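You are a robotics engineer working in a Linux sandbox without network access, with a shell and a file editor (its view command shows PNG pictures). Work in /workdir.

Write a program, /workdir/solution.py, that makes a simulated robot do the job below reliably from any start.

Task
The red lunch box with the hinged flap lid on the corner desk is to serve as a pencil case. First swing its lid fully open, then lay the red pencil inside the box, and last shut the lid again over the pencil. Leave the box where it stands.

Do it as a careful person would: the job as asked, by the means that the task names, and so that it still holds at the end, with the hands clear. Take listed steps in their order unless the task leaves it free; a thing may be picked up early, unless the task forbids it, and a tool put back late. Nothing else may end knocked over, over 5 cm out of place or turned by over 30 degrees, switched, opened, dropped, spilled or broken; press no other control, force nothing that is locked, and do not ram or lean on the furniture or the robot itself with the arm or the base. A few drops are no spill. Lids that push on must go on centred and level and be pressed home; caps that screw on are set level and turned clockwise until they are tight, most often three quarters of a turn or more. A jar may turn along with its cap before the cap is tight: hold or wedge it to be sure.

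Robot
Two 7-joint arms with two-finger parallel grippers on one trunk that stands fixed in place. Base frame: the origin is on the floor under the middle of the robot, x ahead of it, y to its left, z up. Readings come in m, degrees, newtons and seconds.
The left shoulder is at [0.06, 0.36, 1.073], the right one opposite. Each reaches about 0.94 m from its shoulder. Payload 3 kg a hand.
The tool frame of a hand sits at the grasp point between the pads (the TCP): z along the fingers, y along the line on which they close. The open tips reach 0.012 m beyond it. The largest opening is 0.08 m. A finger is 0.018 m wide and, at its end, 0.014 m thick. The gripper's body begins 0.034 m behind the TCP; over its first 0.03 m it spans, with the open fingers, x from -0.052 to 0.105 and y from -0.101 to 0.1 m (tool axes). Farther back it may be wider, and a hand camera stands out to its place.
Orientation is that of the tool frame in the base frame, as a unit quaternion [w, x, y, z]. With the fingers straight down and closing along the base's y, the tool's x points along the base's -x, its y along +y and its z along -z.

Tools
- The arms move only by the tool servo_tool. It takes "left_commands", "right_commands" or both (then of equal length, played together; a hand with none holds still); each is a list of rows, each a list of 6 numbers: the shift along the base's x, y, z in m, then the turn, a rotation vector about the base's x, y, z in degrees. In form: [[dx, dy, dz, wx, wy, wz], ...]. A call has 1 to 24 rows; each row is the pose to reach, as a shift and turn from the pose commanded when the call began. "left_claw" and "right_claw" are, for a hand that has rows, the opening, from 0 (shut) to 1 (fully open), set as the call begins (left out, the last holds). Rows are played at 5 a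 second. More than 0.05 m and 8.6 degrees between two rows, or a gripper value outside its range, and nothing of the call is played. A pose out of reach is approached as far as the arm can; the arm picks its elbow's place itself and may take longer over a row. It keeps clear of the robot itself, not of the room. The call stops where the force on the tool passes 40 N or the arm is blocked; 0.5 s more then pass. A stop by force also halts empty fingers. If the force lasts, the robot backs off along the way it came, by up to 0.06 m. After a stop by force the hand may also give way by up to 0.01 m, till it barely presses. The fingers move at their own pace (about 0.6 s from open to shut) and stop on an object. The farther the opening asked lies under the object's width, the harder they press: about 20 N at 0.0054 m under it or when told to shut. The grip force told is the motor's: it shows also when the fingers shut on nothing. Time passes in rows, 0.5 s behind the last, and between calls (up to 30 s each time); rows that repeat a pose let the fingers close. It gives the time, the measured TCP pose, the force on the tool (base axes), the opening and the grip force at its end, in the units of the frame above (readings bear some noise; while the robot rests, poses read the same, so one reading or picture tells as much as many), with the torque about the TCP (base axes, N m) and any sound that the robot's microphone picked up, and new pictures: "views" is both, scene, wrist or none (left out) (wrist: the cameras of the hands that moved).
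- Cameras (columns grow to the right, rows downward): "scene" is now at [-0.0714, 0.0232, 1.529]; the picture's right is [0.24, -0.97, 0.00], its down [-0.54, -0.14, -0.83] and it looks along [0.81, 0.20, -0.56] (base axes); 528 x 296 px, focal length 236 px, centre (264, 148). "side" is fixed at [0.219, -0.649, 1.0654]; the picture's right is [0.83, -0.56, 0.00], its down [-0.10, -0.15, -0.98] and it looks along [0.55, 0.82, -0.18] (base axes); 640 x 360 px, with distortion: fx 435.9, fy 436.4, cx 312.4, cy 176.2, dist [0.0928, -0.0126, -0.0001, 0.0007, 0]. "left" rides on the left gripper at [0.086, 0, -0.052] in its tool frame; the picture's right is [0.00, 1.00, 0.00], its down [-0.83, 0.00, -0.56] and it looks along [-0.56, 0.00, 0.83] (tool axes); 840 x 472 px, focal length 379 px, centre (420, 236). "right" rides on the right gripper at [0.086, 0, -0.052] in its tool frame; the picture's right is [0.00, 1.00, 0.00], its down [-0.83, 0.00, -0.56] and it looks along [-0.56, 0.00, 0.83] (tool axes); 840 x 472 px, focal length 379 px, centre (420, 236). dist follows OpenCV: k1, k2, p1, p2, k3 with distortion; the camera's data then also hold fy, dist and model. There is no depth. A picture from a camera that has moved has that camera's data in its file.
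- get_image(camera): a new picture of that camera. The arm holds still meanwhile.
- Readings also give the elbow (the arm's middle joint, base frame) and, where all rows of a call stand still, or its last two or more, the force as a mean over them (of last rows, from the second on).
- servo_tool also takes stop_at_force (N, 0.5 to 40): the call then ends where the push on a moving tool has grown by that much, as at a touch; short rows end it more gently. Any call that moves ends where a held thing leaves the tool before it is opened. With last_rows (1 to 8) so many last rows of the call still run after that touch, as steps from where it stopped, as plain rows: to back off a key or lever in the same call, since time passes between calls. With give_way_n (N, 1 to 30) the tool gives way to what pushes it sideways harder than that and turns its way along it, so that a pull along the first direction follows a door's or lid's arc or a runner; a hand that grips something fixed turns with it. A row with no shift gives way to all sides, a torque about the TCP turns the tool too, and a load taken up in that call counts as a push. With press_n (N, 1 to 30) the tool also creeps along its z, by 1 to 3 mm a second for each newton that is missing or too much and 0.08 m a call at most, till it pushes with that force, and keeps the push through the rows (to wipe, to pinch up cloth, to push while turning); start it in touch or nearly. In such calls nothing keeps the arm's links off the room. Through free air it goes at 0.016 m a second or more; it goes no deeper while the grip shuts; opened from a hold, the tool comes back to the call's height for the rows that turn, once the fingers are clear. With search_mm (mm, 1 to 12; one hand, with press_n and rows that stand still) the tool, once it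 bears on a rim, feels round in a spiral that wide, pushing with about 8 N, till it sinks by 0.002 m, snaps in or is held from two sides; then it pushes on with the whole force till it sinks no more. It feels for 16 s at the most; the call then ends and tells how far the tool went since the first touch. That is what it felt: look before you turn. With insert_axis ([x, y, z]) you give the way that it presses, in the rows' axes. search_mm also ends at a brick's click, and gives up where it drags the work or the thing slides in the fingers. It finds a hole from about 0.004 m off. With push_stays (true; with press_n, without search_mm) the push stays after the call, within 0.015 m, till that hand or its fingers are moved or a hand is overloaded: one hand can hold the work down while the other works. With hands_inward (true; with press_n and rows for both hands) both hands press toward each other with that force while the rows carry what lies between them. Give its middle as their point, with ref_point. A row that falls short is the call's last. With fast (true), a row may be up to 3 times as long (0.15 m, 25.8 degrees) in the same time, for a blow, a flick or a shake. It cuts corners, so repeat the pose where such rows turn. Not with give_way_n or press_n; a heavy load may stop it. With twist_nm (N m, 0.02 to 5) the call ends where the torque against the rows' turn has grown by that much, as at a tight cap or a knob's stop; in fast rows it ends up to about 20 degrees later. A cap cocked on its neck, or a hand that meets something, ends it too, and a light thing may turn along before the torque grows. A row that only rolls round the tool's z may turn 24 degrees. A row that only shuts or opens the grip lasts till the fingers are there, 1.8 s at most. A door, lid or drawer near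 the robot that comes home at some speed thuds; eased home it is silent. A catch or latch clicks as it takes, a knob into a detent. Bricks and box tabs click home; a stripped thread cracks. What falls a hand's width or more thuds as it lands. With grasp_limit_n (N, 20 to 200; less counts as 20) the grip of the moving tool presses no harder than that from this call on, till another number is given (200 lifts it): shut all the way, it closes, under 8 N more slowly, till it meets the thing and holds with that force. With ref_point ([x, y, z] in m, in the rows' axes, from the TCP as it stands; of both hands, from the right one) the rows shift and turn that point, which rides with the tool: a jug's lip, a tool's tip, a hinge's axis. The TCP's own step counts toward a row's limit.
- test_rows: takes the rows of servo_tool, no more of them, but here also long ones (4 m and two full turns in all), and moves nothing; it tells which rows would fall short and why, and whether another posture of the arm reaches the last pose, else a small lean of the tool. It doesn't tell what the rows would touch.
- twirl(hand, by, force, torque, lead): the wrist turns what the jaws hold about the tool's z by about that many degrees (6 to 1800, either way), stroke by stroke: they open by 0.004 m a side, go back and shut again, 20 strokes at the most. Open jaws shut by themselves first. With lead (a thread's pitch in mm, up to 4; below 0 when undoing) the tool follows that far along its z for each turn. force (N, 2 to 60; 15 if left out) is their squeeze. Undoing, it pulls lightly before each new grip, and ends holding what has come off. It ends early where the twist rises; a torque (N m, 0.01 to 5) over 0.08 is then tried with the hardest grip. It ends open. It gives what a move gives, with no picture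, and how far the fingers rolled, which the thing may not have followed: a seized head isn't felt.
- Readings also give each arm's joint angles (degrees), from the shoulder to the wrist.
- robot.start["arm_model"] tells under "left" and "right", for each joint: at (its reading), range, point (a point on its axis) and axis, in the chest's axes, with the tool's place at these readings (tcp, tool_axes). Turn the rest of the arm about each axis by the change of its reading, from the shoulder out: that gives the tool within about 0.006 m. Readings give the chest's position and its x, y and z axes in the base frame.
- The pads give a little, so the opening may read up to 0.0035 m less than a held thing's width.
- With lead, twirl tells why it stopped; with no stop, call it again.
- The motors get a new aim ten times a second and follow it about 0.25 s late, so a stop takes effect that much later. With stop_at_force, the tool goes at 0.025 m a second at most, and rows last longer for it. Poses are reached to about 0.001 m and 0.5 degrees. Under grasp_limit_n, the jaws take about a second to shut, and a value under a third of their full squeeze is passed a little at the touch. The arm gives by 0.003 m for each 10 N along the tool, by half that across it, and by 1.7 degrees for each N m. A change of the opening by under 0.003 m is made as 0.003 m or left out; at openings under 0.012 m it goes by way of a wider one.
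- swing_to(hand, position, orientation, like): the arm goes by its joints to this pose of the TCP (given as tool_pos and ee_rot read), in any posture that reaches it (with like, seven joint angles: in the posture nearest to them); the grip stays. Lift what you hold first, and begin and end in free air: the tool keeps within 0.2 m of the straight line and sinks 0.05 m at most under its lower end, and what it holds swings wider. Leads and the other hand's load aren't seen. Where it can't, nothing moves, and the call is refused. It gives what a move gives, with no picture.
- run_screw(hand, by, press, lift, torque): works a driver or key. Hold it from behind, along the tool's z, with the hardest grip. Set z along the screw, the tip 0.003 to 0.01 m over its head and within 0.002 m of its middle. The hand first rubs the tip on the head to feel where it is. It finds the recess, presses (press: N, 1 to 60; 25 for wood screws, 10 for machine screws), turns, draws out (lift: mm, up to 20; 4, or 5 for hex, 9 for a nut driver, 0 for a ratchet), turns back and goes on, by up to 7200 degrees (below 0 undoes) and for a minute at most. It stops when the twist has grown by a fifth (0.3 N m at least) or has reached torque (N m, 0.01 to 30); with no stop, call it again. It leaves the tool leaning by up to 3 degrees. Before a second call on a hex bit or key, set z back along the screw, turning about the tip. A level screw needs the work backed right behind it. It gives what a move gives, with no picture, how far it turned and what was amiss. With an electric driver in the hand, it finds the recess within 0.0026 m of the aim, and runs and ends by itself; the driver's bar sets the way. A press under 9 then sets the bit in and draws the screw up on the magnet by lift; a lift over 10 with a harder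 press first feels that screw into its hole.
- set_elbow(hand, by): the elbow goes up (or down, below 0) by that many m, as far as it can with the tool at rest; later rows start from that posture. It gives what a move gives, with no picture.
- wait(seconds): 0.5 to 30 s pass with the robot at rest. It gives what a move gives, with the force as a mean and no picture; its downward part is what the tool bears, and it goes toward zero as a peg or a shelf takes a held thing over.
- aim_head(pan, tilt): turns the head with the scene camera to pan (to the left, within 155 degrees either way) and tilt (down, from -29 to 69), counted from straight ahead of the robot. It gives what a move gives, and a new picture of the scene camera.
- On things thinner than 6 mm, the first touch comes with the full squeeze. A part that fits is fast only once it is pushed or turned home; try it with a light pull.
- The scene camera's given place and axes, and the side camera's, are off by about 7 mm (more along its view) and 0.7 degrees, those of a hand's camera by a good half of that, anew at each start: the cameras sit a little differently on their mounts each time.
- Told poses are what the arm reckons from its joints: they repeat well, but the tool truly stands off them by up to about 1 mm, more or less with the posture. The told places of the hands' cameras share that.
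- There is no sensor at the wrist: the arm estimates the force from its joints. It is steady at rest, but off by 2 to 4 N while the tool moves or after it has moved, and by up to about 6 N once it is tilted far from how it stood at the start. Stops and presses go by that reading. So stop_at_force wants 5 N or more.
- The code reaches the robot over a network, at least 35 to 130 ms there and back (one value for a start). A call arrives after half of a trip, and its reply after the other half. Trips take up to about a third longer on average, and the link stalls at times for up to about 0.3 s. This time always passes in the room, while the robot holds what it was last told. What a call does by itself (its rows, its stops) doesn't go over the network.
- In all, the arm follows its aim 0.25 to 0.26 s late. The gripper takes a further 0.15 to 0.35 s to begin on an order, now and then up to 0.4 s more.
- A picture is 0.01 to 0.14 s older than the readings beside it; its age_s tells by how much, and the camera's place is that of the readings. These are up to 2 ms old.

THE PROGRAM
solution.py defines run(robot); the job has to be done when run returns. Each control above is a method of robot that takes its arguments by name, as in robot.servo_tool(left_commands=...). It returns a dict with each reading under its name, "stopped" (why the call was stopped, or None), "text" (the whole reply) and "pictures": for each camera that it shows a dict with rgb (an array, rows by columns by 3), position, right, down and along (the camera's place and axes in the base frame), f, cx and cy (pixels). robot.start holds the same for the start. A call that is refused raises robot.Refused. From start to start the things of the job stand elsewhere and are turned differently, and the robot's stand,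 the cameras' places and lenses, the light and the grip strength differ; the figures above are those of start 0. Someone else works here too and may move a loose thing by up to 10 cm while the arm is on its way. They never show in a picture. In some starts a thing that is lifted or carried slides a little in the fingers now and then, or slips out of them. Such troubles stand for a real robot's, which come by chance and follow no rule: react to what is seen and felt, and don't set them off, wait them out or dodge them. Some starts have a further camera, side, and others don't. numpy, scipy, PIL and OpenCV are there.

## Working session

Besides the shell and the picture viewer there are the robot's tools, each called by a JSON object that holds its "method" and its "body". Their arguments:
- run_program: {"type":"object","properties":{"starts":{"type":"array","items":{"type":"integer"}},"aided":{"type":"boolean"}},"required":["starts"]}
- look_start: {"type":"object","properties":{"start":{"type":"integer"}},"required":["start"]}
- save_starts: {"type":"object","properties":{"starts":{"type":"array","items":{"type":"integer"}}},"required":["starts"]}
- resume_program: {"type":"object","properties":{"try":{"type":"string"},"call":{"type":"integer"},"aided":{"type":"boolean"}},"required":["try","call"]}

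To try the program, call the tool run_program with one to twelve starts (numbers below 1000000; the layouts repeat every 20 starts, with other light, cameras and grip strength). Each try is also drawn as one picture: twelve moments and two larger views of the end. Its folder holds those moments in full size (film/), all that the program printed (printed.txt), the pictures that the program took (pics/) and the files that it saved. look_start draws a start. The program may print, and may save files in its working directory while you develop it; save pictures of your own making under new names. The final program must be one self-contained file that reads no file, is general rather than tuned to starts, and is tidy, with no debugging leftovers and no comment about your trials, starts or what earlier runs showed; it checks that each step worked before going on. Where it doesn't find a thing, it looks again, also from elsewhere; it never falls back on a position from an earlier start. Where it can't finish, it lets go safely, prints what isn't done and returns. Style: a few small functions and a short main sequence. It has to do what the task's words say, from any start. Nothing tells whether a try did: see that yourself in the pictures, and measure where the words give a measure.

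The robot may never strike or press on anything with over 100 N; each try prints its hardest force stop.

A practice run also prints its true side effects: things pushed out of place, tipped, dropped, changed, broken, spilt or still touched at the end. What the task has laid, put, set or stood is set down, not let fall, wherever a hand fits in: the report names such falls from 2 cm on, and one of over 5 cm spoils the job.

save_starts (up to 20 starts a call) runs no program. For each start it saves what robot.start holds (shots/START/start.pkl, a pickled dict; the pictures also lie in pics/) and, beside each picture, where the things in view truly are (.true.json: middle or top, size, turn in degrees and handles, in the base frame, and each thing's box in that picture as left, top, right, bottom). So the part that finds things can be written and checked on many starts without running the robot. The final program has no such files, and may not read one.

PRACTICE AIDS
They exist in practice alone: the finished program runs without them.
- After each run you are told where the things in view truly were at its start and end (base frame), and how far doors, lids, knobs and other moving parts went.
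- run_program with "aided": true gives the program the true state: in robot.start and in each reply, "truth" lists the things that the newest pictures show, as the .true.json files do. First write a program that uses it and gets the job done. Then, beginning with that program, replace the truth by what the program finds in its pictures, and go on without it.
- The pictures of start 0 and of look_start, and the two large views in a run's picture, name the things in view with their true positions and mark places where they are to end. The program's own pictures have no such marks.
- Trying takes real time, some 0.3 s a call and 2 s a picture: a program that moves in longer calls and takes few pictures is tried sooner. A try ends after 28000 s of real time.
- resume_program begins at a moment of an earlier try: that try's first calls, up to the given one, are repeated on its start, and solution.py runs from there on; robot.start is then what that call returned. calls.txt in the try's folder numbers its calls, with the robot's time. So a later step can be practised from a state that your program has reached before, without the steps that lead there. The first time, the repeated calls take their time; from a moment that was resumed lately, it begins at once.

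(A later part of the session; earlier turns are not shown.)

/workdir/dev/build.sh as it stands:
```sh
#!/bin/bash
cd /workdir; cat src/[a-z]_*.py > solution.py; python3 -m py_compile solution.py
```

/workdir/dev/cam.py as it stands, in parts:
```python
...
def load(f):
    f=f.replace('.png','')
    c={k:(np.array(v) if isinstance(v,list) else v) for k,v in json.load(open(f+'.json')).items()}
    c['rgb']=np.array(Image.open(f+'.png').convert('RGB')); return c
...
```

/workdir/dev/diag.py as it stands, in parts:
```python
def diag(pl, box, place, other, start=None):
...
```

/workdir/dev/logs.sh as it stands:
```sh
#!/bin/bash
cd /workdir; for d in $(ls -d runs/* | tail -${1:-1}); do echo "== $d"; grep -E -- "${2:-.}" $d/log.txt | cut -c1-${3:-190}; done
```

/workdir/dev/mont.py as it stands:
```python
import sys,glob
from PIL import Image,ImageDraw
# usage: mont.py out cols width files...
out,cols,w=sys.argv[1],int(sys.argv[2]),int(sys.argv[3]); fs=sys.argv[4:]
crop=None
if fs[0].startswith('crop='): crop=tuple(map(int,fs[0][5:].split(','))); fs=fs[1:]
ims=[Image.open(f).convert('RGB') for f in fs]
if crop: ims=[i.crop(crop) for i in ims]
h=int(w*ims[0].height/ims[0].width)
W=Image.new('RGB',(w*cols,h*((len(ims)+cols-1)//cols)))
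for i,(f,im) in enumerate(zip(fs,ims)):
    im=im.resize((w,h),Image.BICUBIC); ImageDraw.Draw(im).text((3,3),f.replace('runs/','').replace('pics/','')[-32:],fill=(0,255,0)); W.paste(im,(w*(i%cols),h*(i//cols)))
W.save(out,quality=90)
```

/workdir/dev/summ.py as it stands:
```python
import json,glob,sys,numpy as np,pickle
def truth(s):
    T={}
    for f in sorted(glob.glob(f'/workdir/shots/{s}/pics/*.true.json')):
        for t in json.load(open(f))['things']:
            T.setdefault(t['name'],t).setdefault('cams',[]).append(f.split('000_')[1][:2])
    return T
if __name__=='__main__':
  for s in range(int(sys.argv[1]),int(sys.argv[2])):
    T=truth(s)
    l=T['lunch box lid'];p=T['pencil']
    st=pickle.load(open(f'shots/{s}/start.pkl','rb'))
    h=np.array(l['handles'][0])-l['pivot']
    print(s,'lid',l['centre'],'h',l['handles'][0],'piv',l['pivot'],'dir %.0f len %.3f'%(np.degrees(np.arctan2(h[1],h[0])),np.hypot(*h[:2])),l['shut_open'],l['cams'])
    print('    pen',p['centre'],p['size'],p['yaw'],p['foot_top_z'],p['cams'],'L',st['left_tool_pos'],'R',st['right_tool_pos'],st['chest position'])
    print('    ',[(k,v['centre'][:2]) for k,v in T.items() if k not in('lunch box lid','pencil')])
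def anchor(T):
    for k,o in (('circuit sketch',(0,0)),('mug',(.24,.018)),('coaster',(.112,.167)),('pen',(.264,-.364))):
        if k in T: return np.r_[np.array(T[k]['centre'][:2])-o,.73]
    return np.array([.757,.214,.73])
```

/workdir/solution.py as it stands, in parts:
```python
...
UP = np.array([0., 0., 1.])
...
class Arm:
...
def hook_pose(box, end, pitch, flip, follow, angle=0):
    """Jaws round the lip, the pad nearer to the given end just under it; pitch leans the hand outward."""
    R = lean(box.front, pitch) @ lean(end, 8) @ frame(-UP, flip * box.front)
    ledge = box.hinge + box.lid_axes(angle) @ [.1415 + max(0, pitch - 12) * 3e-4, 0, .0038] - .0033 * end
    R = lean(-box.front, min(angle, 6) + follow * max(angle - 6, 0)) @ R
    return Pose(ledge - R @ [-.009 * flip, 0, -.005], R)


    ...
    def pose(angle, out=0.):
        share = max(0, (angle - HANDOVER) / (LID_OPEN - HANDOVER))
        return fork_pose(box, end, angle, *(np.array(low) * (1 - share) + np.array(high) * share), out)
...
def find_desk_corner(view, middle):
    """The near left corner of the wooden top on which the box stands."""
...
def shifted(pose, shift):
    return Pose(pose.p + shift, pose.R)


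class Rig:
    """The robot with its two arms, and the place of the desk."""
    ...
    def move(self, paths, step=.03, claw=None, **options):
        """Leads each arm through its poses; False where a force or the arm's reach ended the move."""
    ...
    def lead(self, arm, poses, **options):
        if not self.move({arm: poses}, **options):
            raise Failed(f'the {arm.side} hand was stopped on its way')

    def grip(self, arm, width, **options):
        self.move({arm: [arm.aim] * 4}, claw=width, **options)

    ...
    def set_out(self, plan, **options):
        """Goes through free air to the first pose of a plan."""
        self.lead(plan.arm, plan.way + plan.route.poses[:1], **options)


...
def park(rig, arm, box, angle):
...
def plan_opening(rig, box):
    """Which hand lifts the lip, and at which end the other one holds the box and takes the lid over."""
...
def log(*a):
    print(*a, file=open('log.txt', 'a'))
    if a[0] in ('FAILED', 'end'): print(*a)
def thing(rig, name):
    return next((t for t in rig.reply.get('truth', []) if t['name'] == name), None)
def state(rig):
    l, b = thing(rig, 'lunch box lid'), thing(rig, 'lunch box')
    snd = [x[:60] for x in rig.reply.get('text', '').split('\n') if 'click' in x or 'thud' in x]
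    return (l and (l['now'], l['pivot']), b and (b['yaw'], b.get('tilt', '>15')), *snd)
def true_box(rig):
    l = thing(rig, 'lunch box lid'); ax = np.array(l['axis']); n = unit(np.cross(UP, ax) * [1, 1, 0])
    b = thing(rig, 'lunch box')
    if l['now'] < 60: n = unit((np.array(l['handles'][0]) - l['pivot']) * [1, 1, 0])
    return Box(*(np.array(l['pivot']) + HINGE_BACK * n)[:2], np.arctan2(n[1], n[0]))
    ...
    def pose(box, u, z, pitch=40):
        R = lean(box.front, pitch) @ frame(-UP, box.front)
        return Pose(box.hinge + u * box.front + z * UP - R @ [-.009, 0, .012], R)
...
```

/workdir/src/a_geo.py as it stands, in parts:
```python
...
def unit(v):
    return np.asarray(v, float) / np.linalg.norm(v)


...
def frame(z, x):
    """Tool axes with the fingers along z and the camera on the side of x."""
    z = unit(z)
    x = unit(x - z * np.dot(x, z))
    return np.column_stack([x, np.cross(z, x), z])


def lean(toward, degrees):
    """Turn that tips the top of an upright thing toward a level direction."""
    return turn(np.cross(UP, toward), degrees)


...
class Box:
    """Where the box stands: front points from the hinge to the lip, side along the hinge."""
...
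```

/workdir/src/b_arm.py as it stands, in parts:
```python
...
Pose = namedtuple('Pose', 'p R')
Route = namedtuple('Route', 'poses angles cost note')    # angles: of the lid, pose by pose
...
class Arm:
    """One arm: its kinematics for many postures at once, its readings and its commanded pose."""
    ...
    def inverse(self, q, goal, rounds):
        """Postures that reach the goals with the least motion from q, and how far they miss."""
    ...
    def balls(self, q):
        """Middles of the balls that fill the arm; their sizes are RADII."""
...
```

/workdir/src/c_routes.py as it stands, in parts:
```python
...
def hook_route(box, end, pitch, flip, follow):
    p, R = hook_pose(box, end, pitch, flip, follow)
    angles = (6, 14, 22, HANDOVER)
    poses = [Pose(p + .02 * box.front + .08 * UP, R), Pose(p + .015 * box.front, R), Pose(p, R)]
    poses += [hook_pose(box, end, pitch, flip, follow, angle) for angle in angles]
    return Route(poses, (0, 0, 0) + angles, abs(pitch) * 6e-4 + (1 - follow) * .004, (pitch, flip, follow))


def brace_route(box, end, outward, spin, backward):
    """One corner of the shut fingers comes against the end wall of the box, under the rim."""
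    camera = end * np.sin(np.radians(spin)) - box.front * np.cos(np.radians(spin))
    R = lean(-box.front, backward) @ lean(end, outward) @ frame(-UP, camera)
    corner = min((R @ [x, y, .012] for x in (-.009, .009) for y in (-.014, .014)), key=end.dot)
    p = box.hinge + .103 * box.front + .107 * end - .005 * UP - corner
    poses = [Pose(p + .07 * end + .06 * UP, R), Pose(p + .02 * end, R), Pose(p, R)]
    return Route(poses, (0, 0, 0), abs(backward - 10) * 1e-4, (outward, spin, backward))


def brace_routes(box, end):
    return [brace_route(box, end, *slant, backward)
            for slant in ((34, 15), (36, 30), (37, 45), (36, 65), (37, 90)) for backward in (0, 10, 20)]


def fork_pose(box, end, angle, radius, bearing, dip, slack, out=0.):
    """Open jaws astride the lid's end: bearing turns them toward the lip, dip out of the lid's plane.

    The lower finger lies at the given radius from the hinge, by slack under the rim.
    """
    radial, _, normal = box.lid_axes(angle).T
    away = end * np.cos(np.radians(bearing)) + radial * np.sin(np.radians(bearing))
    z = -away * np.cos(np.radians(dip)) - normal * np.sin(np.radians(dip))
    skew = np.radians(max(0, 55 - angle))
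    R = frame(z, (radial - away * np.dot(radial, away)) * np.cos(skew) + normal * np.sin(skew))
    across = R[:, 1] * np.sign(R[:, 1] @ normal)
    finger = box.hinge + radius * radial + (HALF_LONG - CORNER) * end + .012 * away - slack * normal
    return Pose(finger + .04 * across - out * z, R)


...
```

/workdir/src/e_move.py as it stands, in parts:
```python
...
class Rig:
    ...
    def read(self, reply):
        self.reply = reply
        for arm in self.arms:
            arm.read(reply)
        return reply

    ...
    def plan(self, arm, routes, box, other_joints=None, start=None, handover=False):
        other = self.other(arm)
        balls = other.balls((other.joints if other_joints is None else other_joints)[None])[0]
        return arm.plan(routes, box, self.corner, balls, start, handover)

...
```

{"method": "run_program", "body": {"starts": [19], "aided": true}}

```text
start 19: the program ran to its end; ended at 50 s after 30 calls; force stops 0; side effects: none; picture: runs/045_start19/film.png
truly, at the start (base frame, m): lunch box lid middle [0.695, -0.105, 0.797], turned to -0.0 degrees (shut 0.0, open 105.0); pencil middle [0.551, 0.116, 0.734], turned -130.0 degrees; fleece wrap middle [0.77, -0.461, 0.79], its own corners [[1.067, -0.541, 0.765], [0.585, -0.187, 0.658], [0.689, -0.447, 0.42], [0.968, -0.583, 0.594]], 17% lying open; mug cover middle [0.865, 0.179, 0.834], turned 0.0 degrees; lunch box middle [0.698, -0.105, 0.752], turned -91.0 degrees; circuit sketch middle [0.607, 0.164, 0.73], its own corners [[0.499, 0.182, 0.73], [0.581, 0.058, 0.73], [0.714, 0.146, 0.73], [0.633, 0.27, 0.73]], 100% lying open; timing sketch middle [0.662, -0.068, 0.73], its own corners [[0.641, -0.221, 0.73], [0.791, -0.152, 0.73], [0.682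, 0.084, 0.73], [0.532, 0.015, 0.731]], 100% lying open; mug middle [0.847, 0.182, 0.773], turned 170.0 degrees; memory card box middle [0.719, 0.331, 0.741], turned 20.0 degrees; silver first monitor middle [0.975, 0.389, 1.245], turned to 0.0 degrees (shut 0.0, open 25.0); test wire middle [0.834, 0.184, 0.731]; coaster middle [0.719, 0.331, 0.732], turned 0.0 degrees; pen middle [0.871, -0.2, 0.734], turned 0.0 degrees
truly, at the end (base frame, m): lunch box lid middle [0.699, -0.105, 0.797], turned to -0.0 degrees (shut 0.0, open 105.0); pencil middle [0.551, 0.116, 0.734], turned -130.0 degrees; timing sketch middle [0.662, -0.068, 0.73], its own corners [[0.642, -0.221, 0.73], [0.792, -0.151, 0.73], [0.683, 0.084, 0.73], [0.533, 0.015, 0.731]], 100% lying open; lunch box middle [0.702, -0.105, 0.752], turned -91.0 degrees; circuit sketch middle [0.607, 0.164, 0.73], its own corners [[0.499, 0.182, 0.73], [0.581, 0.058, 0.73], [0.714, 0.146, 0.73], [0.633, 0.27, 0.73]], 100% lying open; pen middle [0.871, -0.2, 0.734], turned 0.0 degrees; test wire middle [0.834, 0.184, 0.731]; mug middle [0.847, 0.182, 0.773], turned 170.0 degrees; fleece wrap middle [0.77, -0.461, 0.79], its own corners [[1.067, -0.541, 0.765], [0.585, -0.187, 0.658], [0.689, -0.447, 0.42], [0.968, -0.583, 0.594]], 17% lying open; mug cover middle [0.865, 0.179, 0.834], turned 0.0 degrees
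truly, parts that move: lunch box lid turns from 0 (shut) to 105 (open) degrees: -0 at the start, -0 to -0 on the way, -0 at the end; silver first monitor turns from 0 (shut) to 25 (open) degrees: 0 at the start, 0 to 0 on the way, 0 at the end; office chair seat turns from 0 (shut) to 360 (open) degrees: -0 at the start, -0 to -0 on the way, -0 at the end
```

```bash
cd /workdir; bash dev/logs.sh 1 . 220 | sed 's/; the commanded.*//; s/(the readings.*//'; ls runs/045*/pics/*.png
```

```text
== runs/045_start19
park left 0.017
park right 0.018
plan 0.0037629101081627578 right
-0.012 0.137 0.0399 [1. 2. 1.] ((-0.0, [0.77, -0.107, 0.775]), (-92.0, 0)) ((-0.0, [0.771, -0.107, 0.775]), (-92.0, 0))
-0.012 0.139 0.0399 [1. 2. 1.] ((-0.0, [0.771, -0.107, 0.775]), (-92.0, 0)) ((-0.0, [0.771, -0.107, 0.775]), (-92.0, 0))
-0.012 0.141 0.0399 [2. 2. 2.] ((-0.0, [0.771, -0.107, 0.775]), (-92.0, 0)) ((-0.0, [0.771, -0.107, 0.775]), (-92.0, 0))
-0.012 0.143 0.0399 [2. 2. 2.] ((-0.0, [0.771, -0.107, 0.775]), (-92.0, 0)) ((-0.0, [0.771, -0.107, 0.775]), (-92.0, 0))
-0.02 0.136 0.0399 [1. 2. 1.] ((-0.0, [0.773, -0.107, 0.775]), (-92.0, 0)) ((-0.0, [0.773, -0.107, 0.775]), (-92.0, 0))
-0.02 0.14 0.0399 [1. 2. 0.] ((-0.0, [0.772, -0.107, 0.775]), (-92.0, 0)) ((-0.0, [0.772, -0.107, 0.775]), (-92.0, 0))
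-0.028 0.135 0.0399 [-0.  0.  4.] ((-0.0, [0.773, -0.107, 0.775]), (-92.0, 0)) ((-0.0, [0.773, -0.107, 0.775]), (-91.0, 0))
runs/045_start19/pics/000_left.png
runs/045_start19/pics/000_right.png
runs/045_start19/pics/000_scene.png
runs/045_start19/pics/000_side.png
runs/045_start19/pics/009_right.png
runs/045_start19/pics/036_right.png
runs/045_start19/pics/038_right.png
```

```bash
cd /workdir; rm -f dev/m.jpg; python3 dev/mont.py dev/m.jpg 2 840 runs/045_start19/pics/009_right.png runs/045_start19/pics/038_right.png
```

```text
(no output)
```

View /workdir/dev/m.jpg

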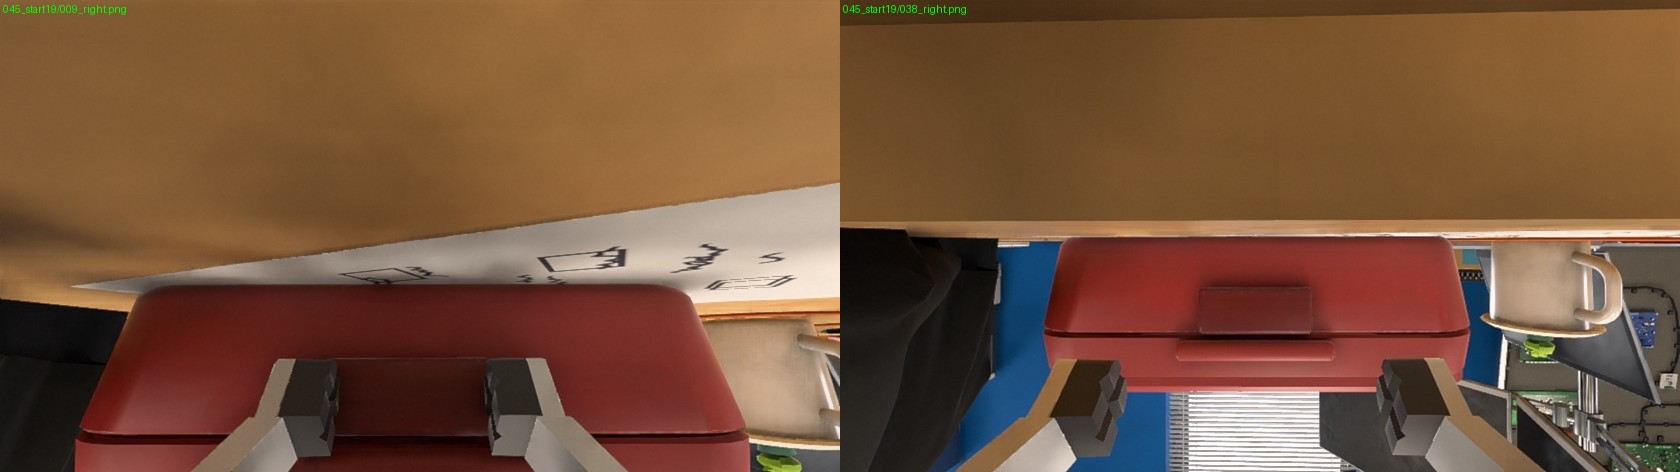

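```bash
cd /workdir; for d in runs/0[0-2]*; do if grep -q 'roll15' $d/solution.py 2>/dev/null; then echo $d; ls $d; grep -v '^\.\.\.' $d/printed.txt | cut -c1-170 | head -32; fi; done
```

```text
runs/005_start19
calls.txt
film.png
printed.txt
solution.py
flat free t 5.1 p [0.5497 0.3002 0.7545] err [-0.3  0.2 -0.5] f [ 0.6 -0.9  1.1] w 0.0 stop None [] ((-0.0, [0.769, -0.107, 0.775]), ([0.698, -0.105, 0.752], -91.0, 0))
   !! stopped in row 10 (left hand): the force on the tool changed by as much as was asked; the commanded pose now lies on the row's line, as far along as the tool got []
touch t 7.8 p [0.5498 0.3002 0.7425] err [0. 0. 0.] f [ 0.5 -0.5  1.4] w 0.0 stop stopped in row 10 (left hand): the force on the tool changed by as much as was asked; th
 slide 0.003 t 8.8 p [0.5502 0.3025 0.7424] err [ 0.4 -0.7 -0.1] f [ 0.3 -1.6 -0.2] w 0.0 stop None [] ((-0.0, [0.769, -0.107, 0.775]), ([0.698, -0.105, 0.752], -91.0, 0)
 slide 0.006 t 9.8 p [0.5502 0.3065 0.7426] err [0.4 0.3 0.1] f [ 0.4 -1.3 -0.4] w 0.0 stop None [] ((-0.0, [0.769, -0.107, 0.775]), ([0.698, -0.105, 0.752], -91.0, 0))
 slide 0.012 t 11.3 p [0.5501 0.3116 0.7426] err [ 0.3 -0.6  0.1] f [ 0.1 -2.1 -1.6] w 0.0 stop None [] ((-0.0, [0.769, -0.107, 0.775]), ([0.698, -0.105, 0.752], -91.0, 0
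 slide 0.018 t 12.7 p [0.5501 0.3182 0.7429] err [ 0.3 -0.   0.4] f [ 0.9 -1.9 -1.1] w 0.0 stop None [] ((-0.0, [0.769, -0.107, 0.775]), ([0.698, -0.105, 0.752], -91.0, 0
 back t 13.9 p [0.5494 0.2902 0.7427] err [-0.4  0.   0.2] f [ 1.5  0.9 -0.9] w 0.0 stop None [] ((-0.0, [0.769, -0.107, 0.775]), ([0.698, -0.105, 0.752], -91.0, 0))
pitch30 free t 18.2 p [0.5498 0.2996 0.755 ] err [-0.2 -0.4  0. ] f [ 0.6 -1.2  1.3] w 0.0 stop None [] ((-0.0, [0.769, -0.107, 0.775]), ([0.698, -0.105, 0.752], -91.0, 0
   !! None ['left hand out of reach, approached as far as the arm can: row 4 (row 4: joint 6 at its end (1 is at the shoulder); short by 0.004 m and 0.0 degrees)']
touch t 19.8 p [0.5508 0.3001 0.7516] err [0. 0. 0.] f [ 0.2 -1.1  0.3] w 0.0 stop None [] ((-0.0, [0.769, -0.107, 0.775]), ([0.698, -0.105, 0.752], -91.0, 0))
 slide 0.003 t 21.0 p [0.5507 0.3026 0.7518] err [-0.1 -0.5  0.2] f [ 0.2 -1.6 -0.5] w 0.0 stop None [] ((-0.0, [0.769, -0.107, 0.775]), ([0.698, -0.105, 0.752], -91.0, 0
 slide 0.006 t 22.0 p [0.5509 0.3054 0.7517] err [ 0.1 -0.7  0.1] f [ 0.5 -2.  -0.4] w 0.0 stop None [] ((-0.0, [0.769, -0.107, 0.775]), ([0.698, -0.105, 0.752], -91.0, 0
 slide 0.012 t 23.5 p [0.5505 0.3112 0.7514] err [-0.3 -0.9 -0.2] f [ 0.2 -2.3  0.3] w 0.0 stop None [] ((-0.0, [0.769, -0.107, 0.775]), ([0.698, -0.105, 0.752], -91.0, 0
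 slide 0.018 t 25.1 p [0.551  0.3171 0.7521] err [ 0.2 -1.   0.5] f [ 0.7 -1.2  1.5] w 0.0 stop None [] ((-0.0, [0.769, -0.107, 0.775]), ([0.698, -0.105, 0.752], -91.0, 0
 back t 26.3 p [0.5505 0.2898 0.7513] err [-0.3 -0.3 -0.3] f [-0.4  0.8  0.8] w 0.0 stop None [] ((-0.0, [0.769, -0.107, 0.775]), ([0.698, -0.105, 0.752], -91.0, 0))
roll15 free t 30.5 p [0.5496 0.2996 0.7542] err [-0.4 -0.4 -0.8] f [ 2.  -1.5  0.6] w 0.0 stop None [] ((-0.0, [0.769, -0.107, 0.775]), ([0.698, -0.105, 0.752], -91.0, 0)
   !! stopped in row 8 (left hand): the force on the tool changed by as much as was asked; the commanded pose now lies on the row's line, as far along as the tool got []
touch t 32.8 p [0.5494 0.2989 0.7453] err [0. 0. 0.] f [ 1.5 -0.5  1.2] w 0.0 stop stopped in row 8 (left hand): the force on the tool changed by as much as was asked; th
 slide 0.003 t 33.8 p [0.5496 0.3023 0.7454] err [0.2 0.4 0.1] f [ 1.7 -2.2 -0.4] w 0.0 stop None [] ((-0.0, [0.769, -0.107, 0.775]), ([0.698, -0.105, 0.752], -91.0, 0))
 slide 0.006 t 34.8 p [0.5499 0.3056 0.7454] err [0.5 0.7 0.1] f [ 2.2 -2.5 -0.4] w 0.0 stop None [] ((-0.0, [0.769, -0.107, 0.775]), ([0.698, -0.105, 0.752], -91.0, 0))
 slide 0.012 t 36.3 p [0.5497 0.3118 0.7455] err [0.3 0.9 0.2] f [ 1.  -1.7 -0.4] w 0.0 stop None [] ((-0.0, [0.769, -0.107, 0.775]), ([0.698, -0.105, 0.752], -91.0, 0))
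 slide 0.018 t 37.7 p [0.5496 0.3172 0.7454] err [0.2 0.3 0.1] f [ 0.4 -1.8 -0.2] w 0.0 stop None [] ((-0.0, [0.769, -0.107, 0.775]), ([0.698, -0.105, 0.752], -91.0, 0))
 back t 38.9 p [0.5501 0.2897 0.7455] err [0.7 0.8 0.2] f [ 1.5  0.2 -0.5] w 0.0 stop None [] ((-0.0, [0.769, -0.107, 0.775]), ([0.698, -0.105, 0.752], -91.0, 0))
swung t 45.7 p [0.5924 0.0438 0.8601] err [ 0.3 -0.2  0.1] f [ 0.9 -1.   1.6] w 0.0795 stop None [] ((-0.0, [0.769, -0.107, 0.775]), ([0.698, -0.105, 0.752], -91.0, 0))
near t 47.6 p [0.6126 0.0222 0.7595] err [-0.2 -0.  -0.5] f [ 0.  -1.1  1.7] w 0.0795 stop None [] ((-0.0, [0.769, -0.107, 0.775]), ([0.698, -0.105, 0.752], -91.0, 0))
at t 50.2 p [ 0.6469 -0.0141  0.7594] err [-0.2  0.  -0.6] f [ 0.6 -1.3  0.8] w 0.0795 stop None [] ((-0.0, [0.769, -0.107, 0.775]), ([0.698, -0.105, 0.752], -91.0, 0))
grip t 53.2 p [ 0.6467 -0.0138  0.7601] err [-0.4  0.3  0.1] f [ 1.  -1.6  0.7] w 0.0 stop None [] ((-0.0, [0.784, -0.128, 0.775]), ([0.713, -0.124, 0.752], -93.0, 0))
28.7
lift t 54.3 p [ 0.6467 -0.0146  0.7655] err [-0.4 -0.5  0.5] f [ 0.5 -2.5 -0.3] w 0.0 stop None [] ((-0.0, [0.784, -0.128, 0.775]), ([0.713, -0.124, 0.752], -93.0, 0))
```

```bash
cd /workdir; cat > dev/e36.py <<'E'
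def run(robot):
    rig = Rig(robot); box = true_box(rig)
    rig.corner = find_desk_corner(robot.start['pictures']['scene'], box.middle)
    for arm in rig.arms: park(rig, arm, box, 0)
    score, end, hook, brace = plan_opening(rig, box)
    lifter, holder = hook.arm, brace.arm
    log(hook.route.note, brace.route.note)
    rig.set_out(hook, claw=.08)
    rig.lead(lifter, hook.route.poses[1:2], step=.02); rig.lead(lifter, hook.route.poses[2:3], step=.004)
    rig.grip(lifter, .05, grasp_limit_n=200)
    rig.set_out(brace, claw=0)
    inward = .33 * box.front - end; B = np.array([box.front, end, UP])
    top = shifted(brace.route.poses[2], .005 * UP)
    corner = min((np.array([x, y, .012]) for x in (-.009, .009) for y in (-.014, .014)), key=lambda v: end @ top.R @ v)
    rig.move({holder: [shifted(top, .02 * end + .005 * UP - .035 * box.front)]}); rig.move({holder: [shifted(top, .003 * end + .005 * UP - .035 * box.front)]}, step=.005)
    rest = holder.force.copy(); l0 = lifter.pose.p.copy(); level = lifter.force[2]
    def strain(push, u, z, angle=0):
        rig.move({lifter: [shifted(hook_pose(box, end, *hook.route.note, angle), -.4 * push * inward)], holder: [shifted(top, .6 * push * inward - .004 * end + z * UP + u * box.front)]}, step=.002)
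        f = B @ (holder.force - rest); c = B @ (holder.pose.p + holder.pose.R @ corner - box.hinge - (lifter.pose.p - l0) * [1, 1, 0]) * 1000
        return f, f'{f[0]:.0f},{f[1]:.0f},{f[2]:.0f}@{c[0]:.0f},{c[1]:.1f},{c[2]:.1f}'
    out = []; push = .003
    for k in range(2):
        f, s = strain(push, -.035, .005); push += np.clip((7 - f[1]) / 1200, -.003, .004); out.append(s)
    for k in range(1, 9):
        f, s = strain(push, -.035 + k * .0045, .005 - k * .0014); push += np.clip((7 - f[1]) / 2000, -.001, .001); out.append(s)
    log('slide', *out, lifter.width, state(rig)); out = []
    z = -.0062
    for k in range(2):
        push += np.clip((18 - f[1]) / 1200, -.003, .006); f, s = strain(push, 0, z); out.append(s)
    log('squeeze', *out)
    for sink, angle in ((.002, 1.5), (.003, 3), (.004, 4), (.005, 5), (.006, 6), (.006, 7), (.006, 8)):
        f, s = strain(push, 0, z - sink, angle); push += np.clip((18 - f[1]) / 1500, -.002, .002)
        log('  ', angle, s, f' L{level - lifter.force[2]:.0f} ', lifter.width, state(rig))
        if thing(rig, 'lunch box lid')['now'] > 2 or lifter.width < .052: break
    strain(0, 0, z + .004); rig.grip(lifter, .08)
E
bash dev/build.sh; cat dev/e36.py >> solution.py
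```

```text
(no output)
```

{"method": "run_program", "body": {"starts": [6,11,15], "aided": true}}

```text
start 6: the program ran to its end; ended at 52 s after 29 calls; force stops 1, the hardest at 40 N; side effects: fleece is still touched; picture: runs/046_start6/film.png
truly, at the start (base frame, m): lunch box lid middle [0.635, -0.111, 0.797], turned to -0.0 degrees (shut 0.0, open 105.0); pencil middle [0.602, 0.185, 0.734], turned 76.0 degrees; circuit sketch middle [0.607, 0.114, 0.73], its own corners [[0.499, 0.132, 0.73], [0.581, 0.008, 0.73], [0.714, 0.096, 0.73], [0.633, 0.22, 0.73]], 100% lying open; mug cover middle [0.865, 0.129, 0.834], turned 0.0 degrees; memory card box middle [0.719, 0.281, 0.741], turned 20.0 degrees; coaster middle [0.719, 0.281, 0.732], turned 0.0 degrees; mug middle [0.847, 0.132, 0.773], turned 170.0 degrees; test wire middle [0.834, 0.134, 0.731]; lunch box middle [0.638, -0.112, 0.752], turned -104.0 degrees; timing sketch middle [0.662, -0.118, 0.73], its own corners [[0.641, -0.271, 0.73], [0.791, -0.202, 0.73], [0.682, 0.034, 0.73], [0.533, -0.035, 0.731]], 100% lying open
truly, at the end (base frame, m): lunch box lid middle [0.64, -0.11, 0.801], turned to 2.6 degrees (shut 0.0, open 105.0); pencil middle [0.602, 0.185, 0.734], turned 76.0 degrees; lunch box middle [0.641, -0.11, 0.752], turned -104.0 degrees; timing sketch middle [0.661, -0.117, 0.73], its own corners [[0.64, -0.27, 0.73], [0.79, -0.201, 0.73], [0.682, 0.035, 0.73], [0.532, -0.034, 0.731]], 100% lying open; circuit sketch middle [0.607, 0.114, 0.73], its own corners [[0.499, 0.132, 0.73], [0.581, 0.008, 0.73], [0.714, 0.096, 0.73], [0.633, 0.22, 0.73]], 100% lying open; pen middle [0.871, -0.25, 0.734], turned 0.0 degrees; test wire middle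 [0.834, 0.134, 0.731]; fleece wrap middle [0.769, -0.512, 0.79], its own corners [[1.067, -0.591, 0.766], [0.585, -0.237, 0.658], [0.694, -0.497, 0.42], [0.969, -0.633, 0.594]], 17% lying open; mug middle [0.847, 0.132, 0.773], turned 170.0 degrees; mug cover middle [0.865, 0.129, 0.834], turned 0.0 degrees; memory card box middle [0.719, 0.281, 0.741], turned 20.0 degrees; coaster middle [0.719, 0.281, 0.732], turned 0.0 degrees
truly, parts that move: lunch box lid turns from 0 (shut) to 105 (open) degrees: -0 at the start, -0 to 3.7 on the way, 2.6 at the end; office chair seat turns from 0 (shut) to 360 (open) degrees: -0 at the start, -0 to -0 on the way, -0 at the end

start 11: the program ran to its end; ended at 58 s after 31 calls; force stops 0; side effects: none; picture: runs/046_start11/film.png
truly, at the start (base frame, m): lunch box lid middle [0.677, -0.123, 0.797], turned to -0.0 degrees (shut 0.0, open 105.0); pencil middle [0.76, 0.134, 0.734], turned 123.0 degrees; circuit sketch middle [0.657, 0.114, 0.73], its own corners [[0.549, 0.132, 0.73], [0.631, 0.008, 0.73], [0.764, 0.096, 0.73], [0.683, 0.22, 0.73]], 100% lying open; fleece wrap middle [0.82, -0.511, 0.79], its own corners [[1.117, -0.591, 0.765], [0.635, -0.237, 0.658], [0.739, -0.497, 0.42], [1.018, -0.633, 0.594]], 17% lying open; memory card box middle [0.769, 0.281, 0.741], turned 20.0 degrees; lunch box middle [0.677, -0.12, 0.752], turned 6.0 degrees; coaster middle [0.769, 0.281, 0.732], turned 0.0 degrees
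truly, at the end (base frame, m): lunch box lid middle [0.679, -0.121, 0.797], turned to -0.0 degrees (shut 0.0, open 105.0); pencil middle [0.76, 0.134, 0.734], turned 123.0 degrees; lunch box middle [0.679, -0.118, 0.752], turned 5.0 degrees; timing sketch middle [0.713, -0.118, 0.73], its own corners [[0.691, -0.271, 0.73], [0.842, -0.203, 0.73], [0.735, 0.034, 0.73], [0.584, -0.034, 0.731]], 100% lying open; pen middle [0.921, -0.25, 0.734], turned 0.0 degrees; circuit sketch middle [0.657, 0.114, 0.73], its own corners [[0.549, 0.132, 0.73], [0.631, 0.008, 0.73], [0.764, 0.096, 0.73], [0.683, 0.22, 0.73]], 100% lying open; fleece wrap middle [0.82, -0.511, 0.79], its own corners [[1.117, -0.591, 0.765], [0.635, -0.237, 0.658], [0.739, -0.497, 0.42], [1.018, -0.633, 0.594]], 17% lying open; test wire middle [0.884, 0.134, 0.731]; mug middle [0.897, 0.132, 0.773], turned 170.0 degrees; mug cover middle [0.915, 0.129, 0.834], turned 0.0 degrees; office chair seat middle [0.965, -0.426, 0.556], turned to -0.0 degrees (shut 0.0, open 360.0)
truly, parts that move: lunch box lid turns from 0 (shut) to 105 (open) degrees: -0 at the start, -0 to 0.1 on the way, -0 at the end; office chair seat turns from 0 (shut) to 360 (open) degrees: -0 at the start, -0 to -0 on the way, -0 at the end

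start 15: the program ran to its end; ended at 59 s after 31 calls; force stops 0; side effects: none; picture: runs/046_start15/film.png
truly, at the start (base frame, m): lunch box lid middle [0.709, -0.141, 0.797], turned to -0.0 degrees (shut 0.0, open 105.0); pencil middle [0.654, 0.193, 0.734], turned -94.0 degrees; circuit sketch middle [0.657, 0.114, 0.73], its own corners [[0.549, 0.132, 0.73], [0.631, 0.008, 0.73], [0.764, 0.096, 0.73], [0.683, 0.22, 0.73]], 100% lying open
truly, at the end (base frame, m): lunch box lid middle [0.707, -0.145, 0.797], turned to -0.0 degrees (shut 0.0, open 105.0); pencil middle [0.654, 0.193, 0.734], turned -94.0 degrees; timing sketch middle [0.712, -0.118, 0.73], its own corners [[0.692, -0.271, 0.73], [0.841, -0.201, 0.73], [0.731, 0.034, 0.73], [0.582, -0.035, 0.731]], 100% lying open; lunch box middle [0.705, -0.146, 0.752], turned 111.0 degrees; circuit sketch middle [0.657, 0.114, 0.73], its own corners [[0.549, 0.132, 0.73], [0.631, 0.008, 0.73], [0.764, 0.096, 0.73], [0.683, 0.22, 0.73]], 100% lying open; pen middle [0.921, -0.25, 0.734], turned 0.0 degrees; test wire middle [0.884, 0.134, 0.731]; mug middle [0.897, 0.132, 0.773], turned 170.0 degrees; mug cover middle [0.915, 0.129, 0.834], turned 0.0 degrees; memory card box middle [0.769, 0.281, 0.741], turned 20.0 degrees; coaster middle [0.769, 0.281, 0.732], turned 0.0 degrees; fleece wrap middle [0.82, -0.511, 0.79], its own corners [[1.117, -0.591, 0.765], [0.635, -0.237, 0.658], [0.739, -0.497, 0.42], [1.018, -0.633, 0.594]], 17% lying open; office chair seat middle [0.965, -0.426, 0.556], turned to -0.0 degrees (shut 0.0, open 360.0)
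truly, parts that move: lunch box lid turns from 0 (shut) to 105 (open) degrees: -0 at the start, -0 to 0.1 on the way, -0 at the end; office chair seat turns from 0 (shut) to 360 (open) degrees: -0 at the start, -0 to -0 on the way, -0 at the end
```

```bash
cd /workdir; bash dev/logs.sh 3 '^[^p]' 420 | sed 's/; the commanded.*//; s/(the readings.*//'
```

```text
== runs/046_start11
(0, 1, 1) (34, 15, 20)
slide -2,3,-1@68,103.0,4.6 -3,6,0@68,102.1,4.6 -9,7,2@69,102.5,3.8 -11,8,2@71,102.7,3.2 -13,10,5@74,103.5,2.5 -11,9,1@79,104.2,1.8 -7,7,2@86,105.1,-1.7 -7,6,2@91,104.0,-3.8 -8,7,1@95,103.7,-5.1 -7,6,0@100,103.9,-6.4 0.0598 ((0.0, [0.671, -0.052, 0.775]), (6.0, 1))
squeeze -10,13,3@100,102.0,-6.1 -12,16,3@100,100.9,-6.1
   1.5 -13,17,9@101,101.4,-5.3  L4  0.0598 ((0.1, [0.67, -0.053, 0.775]), (6.0, 2))
   3 -12,17,10@103,101.1,-5.1  L7  0.0598 ((0.1, [0.67, -0.052, 0.775]), (5.0, 4))
   4 -10,17,10@103,100.4,-5.4  L7  0.0598 ((0.1, [0.67, -0.052, 0.776]), (5.0, 5))
   5 -9,18,10@105,100.0,-5.5  L9  0.0598 ((0.1, [0.67, -0.051, 0.776]), (5.0, 5))
   6 -7,16,9@106,99.5,-6.9  L6  0.0598 ((0.1, [0.67, -0.051, 0.776]), (5.0, 6))
   7 -10,19,12@107,99.3,-6.5  L10  0.0598 ((0.1, [0.67, -0.051, 0.776]), (5.0, 7))
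   8 -9,19,12@107,99.0,-6.2  L10  0.06 ((0.1, [0.67, -0.051, 0.777]), (5.0, 8))
== runs/046_start15
(0, 1, 1) (36, 30, 10)
slide -1,4,0@69,102.5,5.0 -3,6,0@69,102.0,4.1 -7,8,3@70,102.5,3.1 -9,8,4@74,103.3,2.2 -8,9,3@79,104.5,0.4 -11,10,3@81,104.1,-0.3 -13,8,5@84,104.5,-0.9 -6,7,2@93,104.3,-3.2 -6,7,2@97,104.8,-5.2 -6,7,2@102,104.7,-6.6 0.0578 ((0.0, [0.639, -0.168, 0.777]), (110.0, 2))
squeeze -8,11,2@103,103.0,-7.2 -11,15,3@103,102.5,-7.4
   1.5 -9,16,5@104,102.4,-7.5  L6  0.0576 ((0.0, [0.637, -0.168, 0.775]), (110.0, 2))
   3 -9,18,7@106,101.9,-6.4  L8  0.0576 ((0.0, [0.637, -0.168, 0.774]), (110.0, 3))
   4 -9,18,9@107,102.2,-7.5  L6  0.0576 ((0.1, [0.637, -0.169, 0.774]), (110.0, 4))
   5 -7,16,10@108,101.8,-8.3  L9  0.0576 ((0.1, [0.637, -0.169, 0.774]), (110.0, 5))
   6 -7,17,11@109,101.3,-8.2  L9  0.0576 ((0.1, [0.636, -0.169, 0.774]), (110.0, 6))
   7 -9,19,13@110,101.5,-7.5  L10  0.0576 ((0.1, [0.636, -0.17, 0.774]), (110.0, 6))
   8 -9,18,13@110,101.1,-6.9  L11  0.0575 ((0.1, [0.635, -0.17, 0.774]), (110.0, 7))
== runs/046_start6
(0, 1, 1) (37, 90, 20)
slide 0,3,2@70,103.4,5.6 -0,5,3@71,102.7,5.7 -3,7,4@75,103.2,4.5 -2,8,3@79,103.9,2.8 -1,8,4@84,104.3,1.4 -2,8,4@88,104.9,0.8 -4,8,4@92,105.5,-1.2 -1,7,2@97,105.5,-2.3 -4,6,3@99,105.3,-3.3 -7,6,3@101,106.1,-4.1 0.0586 ((-0.0, [0.709, -0.127, 0.775]), (-102.0, 0))
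squeeze -7,13,3@100,105.6,-4.6 -11,17,0@101,105.4,-4.8
   1.5 -7,18,6@101,105.3,-4.8  L4  0.0583 ((0.0, [0.711, -0.126, 0.775]), (-102.0, 0))
   3 -7,17,11@101,105.2,-4.0  L10  0.0583 ((0.1, [0.711, -0.126, 0.775]), (-102.0, 1))
   4 -6,17,15@100,104.9,-3.8  L12  0.0583 ((0.1, [0.711, -0.125, 0.776]), (-102.0, 1))
   5 -5,17,17@100,105.0,-3.5  L14  0.0583 ((0.1, [0.711, -0.125, 0.776]), (-102.0, 2))
   6 -4,17,19@100,104.7,-3.4  L15  0.0583 ((0.3, [0.711, -0.124, 0.777]), (-102.0, 2))
   !! stopped in row 1 (right hand): the force on the tool passed its limit at 40 N 
   7 -2,-0,2@101,107.7,-5.3  L-0  0.0554 ((3.7, [0.713, -0.122, 0.775]), (-100.0, 0))
```

```bash
cd /workdir; python3 - <<'E'
s=open('src/c_routes.py').read()
a=s.index("def brace_route("); b=s.index("def fork_pose")
s=s[:a]+'''def brace_route(box, end, outward, spin, backward):
    """An edge of the shut fingers' tip comes against the end of the box, slantwise across the rim of its base."""
    camera = end * np.sin(np.radians(spin)) - box.front * np.cos(np.radians(spin))
    R = lean(-box.front, backward) @ lean(end, outward) @ frame(-UP, camera)
    corner = min((R @ [x, y, .012] for x in (-.009, .009) for y in (-.014, .014)), key=(end + .1 * UP).dot)
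    p = box.hinge + .098 * box.front + .107 * end - .004 * UP - corner
    poses = [Pose(p + .07 * end + .06 * UP, R), Pose(p + .02 * end, R), Pose(p, R)]
    return Route(poses, (0, 0, 0), .005 * (spin % 180 == 0), (outward, spin, backward))


def brace_routes(box, end):
    slants = (30, 90), (37, 90), (40, -90), (55, -90), (32, 0)
    return [brace_route(box, end, *slant, backward) for slant in slants for backward in (18, 26)]


'''+s[b:]
open('src/c_routes.py','w').write(s)
E
cat > dev/t3.py <<'E'
exec(open('dev/t.py').read().split('for s in')[0])
for s in map(int,sys.argv[1:]):
    st=pickle.load(open(f'shots/{s}/start.pkl','rb')); l=truth(s)['lunch box lid']
    h=np.array(l['handles'][0])-l['pivot']; hd=np.arctan2(h[1],h[0]); c=np.array(l['pivot'][:2])+.071*unit(h[:2])
    box=Box(*c,hd); place=anchor(truth(s))+[-.112,.379,0]
    arms=[Arm(st,'left'),Arm(st,'right')]
    for a,y in zip(arms,(.33,-.33)):
        a.joints=a.inverse(a.zero[None],Pose(np.array([.38,y,1.05]),frame(-UP,np.array([-1.,0,0]))),30)[0][0]
    out={}
    for (A,B),sg,k in product((arms,arms[::-1]),(1,-1),(1,-1)):
        end=box.side*sg
        if end[0]>.75: continue
        hk=A.plan([hook_route(box,end,p,k,f) for p in (0,8,15,22) for f in (1,0)],box,place,B.balls(B.joints[None])[0])
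        if hk.score>-.02:
            for sp in (90,-90,0):
                br=B.plan([r for r in brace_routes(box,end) if r.note[1]==sp],box,place,A.balls(hk.postures[2][None])[0])
                o=(round(min(br.score,hk.score+.01)*1000),A.side[0],hk.route.note[:2],br.route.note,diag(br,box,place,A.balls(hk.postures[2][None])[0]).split(') ')[0][:22])
                out[sp]=max(out.get(sp,o),o)
    print(s,round(np.degrees(hd)),*out.values())
E
(python3 dev/t3.py 0 1 2 4 5 6 7 8 9 > /tmp/a.txt &  python3 dev/t3.py 10 11 12 13 14 15 16 17 18 19 > /tmp/b.txt; wait); cat /tmp/a.txt /tmp/b.txt | tr -d "'"
```

```text
0 -87 (-16, r, (0, 1), (37, 90, 18), apart-12@-2(11, 9) (-10, r, (0, -1), (55, -90, 18), apart-5@-1(19, 9) (-14, r, (0, 1), (32, 0, 26), apart-6@0(19, 9)
1 -96 (14, r, (22, -1), (37, 90, 26), apart23@0(11, 6) (14, r, (22, -1), (55, -90, 18), apart29@-1(19, 6) (14, r, (22, -1), (32, 0, 26), desk32@1(10,)
2 -106 (14, r, (22, -1), (37, 90, 18), apart22@2(11, 7) (18, r, (0, 1), (55, -90, 18), apart22@-1(18, 9) (20, r, (0, 1), (32, 0, 26), desk32@1(10,)
4 -167 (17, r, (0, 1), (30, 90, 18), apart20@2(12, 19) (15, r, (0, 1), (55, -90, 18), room19@-1(27,)[  9. -2) (15, r, (0, 1), (32, 0, 18), room25@0(27,)[ 15. -31)
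5 90 (17, l, (22, -1), (37, 90, 18), apart24@-2(18, 7) (17, l, (22, -1), (55, -90, 18), apart24@-2(10, 8) (17, l, (22, -1), (32, 0, 26), desk32@1(18,)
6 165 (17, l, (0, 1), (30, 90, 18), apart20@2(16, 11) (12, l, (0, 1), (40, -90, 18), room14@1(19,)[ 15. -81) (6, l, (0, 1), (32, 0, 18), room15@2(18,)[  6. -81)
7 84 (10, l, (22, -1), (30, 90, 18), apart13@2(24, 8) (14, l, (22, -1), (55, -90, 18), apart22@-2(10, 8) (14, l, (22, -1), (32, 0, 18), desk31@1(18,)
8 147 (12, l, (22, 1), (30, 90, 18), room15@1(10,)[ 11. -80) (4, l, (22, 1), (40, -90, 18), room7@1(18,)[ 11. -81.) (-5, l, (22, 1), (32, 0, 18), room4@1(21,)[ 13. -82.)
9 136 (18, l, (0, 1), (37, 90, 18), room21@2(10,)[  8. -78) (16, l, (0, 1), (40, -90, 18), room19@2(18,)[  8. -79) (6, l, (0, 1), (32, 0, 18), room15@2(21,)[ 10. -80)
10 45 (20, r, (0, -1), (37, 90, 26), desk26@1(21,) (4, r, (0, 1), (55, -90, 26), joint8@0(4,) (-16, r, (0, 1), (32, 0, 26), apart-7@0(11, 9)
11 -84 (16, r, (22, -1), (37, 90, 26), apart20@-1(10, 7) (17, r, (22, -1), (55, -90, 26), desk20@1(10,) (18, r, (22, -1), (32, 0, 18), desk31@1(10,)
12 -115 (17, r, (0, 1), (30, 90, 18), apart20@2(23, 9) (21, r, (0, 1), (40, -90, 18), apart28@2(21, 24) (18, r, (0, 1), (32, 0, 18), room27@-7(18,)[  9. -2)
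13 -100 (17, r, (22, -1), (37, 90, 18), apart23@2(11, 7) (17, r, (22, -1), (55, -90, 18), desk31@1(10,) (17, r, (22, -1), (32, 0, 26), desk32@1(10,)
14 60 (16, r, (0, 1), (37, 90, 18), joint20@0(5,) (8, r, (0, -1), (55, -90, 26), apart12@-1(21, 9) (-18, l, (0, 1), (32, 0, 26), apart-9@0(11, 8)
15 19 (16, r, (0, 1), (30, 90, 18), room20@-5(19,)[ 10. -2) (20, r, (0, -1), (55, -90, 18), apart27@2(21, 9) (7, r, (0, 1), (32, 0, 26), apart14@2(23, 9)
16 115 (18, l, (0, 1), (30, 90, 26), apart21@2(18, 11) (19, l, (0, 1), (40, -90, 26), apart23@2(7, 8) (20, l, (0, 1), (32, 0, 18), apart29@2(11, 23)
17 91 (5, l, (22, 1), (37, 90, 18), desk24@1(21,) (5, l, (22, 1), (55, -90, 18), apart24@-1(10, 8) (5, l, (22, 1), (32, 0, 18), desk31@1(18,)
18 63 (11, r, (0, -1), (37, 90, 18), apart14@2(25, 9) (0, r, (0, -1), (55, -90, 26), apart5@2(9, 6) (-27, r, (0, -1), (32, 0, 18), apart-17@-1(11, 9)
19 178 (4, r, (0, 1), (30, 90, 18), room8@-1(9,)[ 12. -31.) (2, r, (0, 1), (55, -90, 18), room5@0(7,)[ 14. -30. ) (-5, r, (0, 1), (32, 0, 18), room5@0(9,)[ 14. -29. )
```

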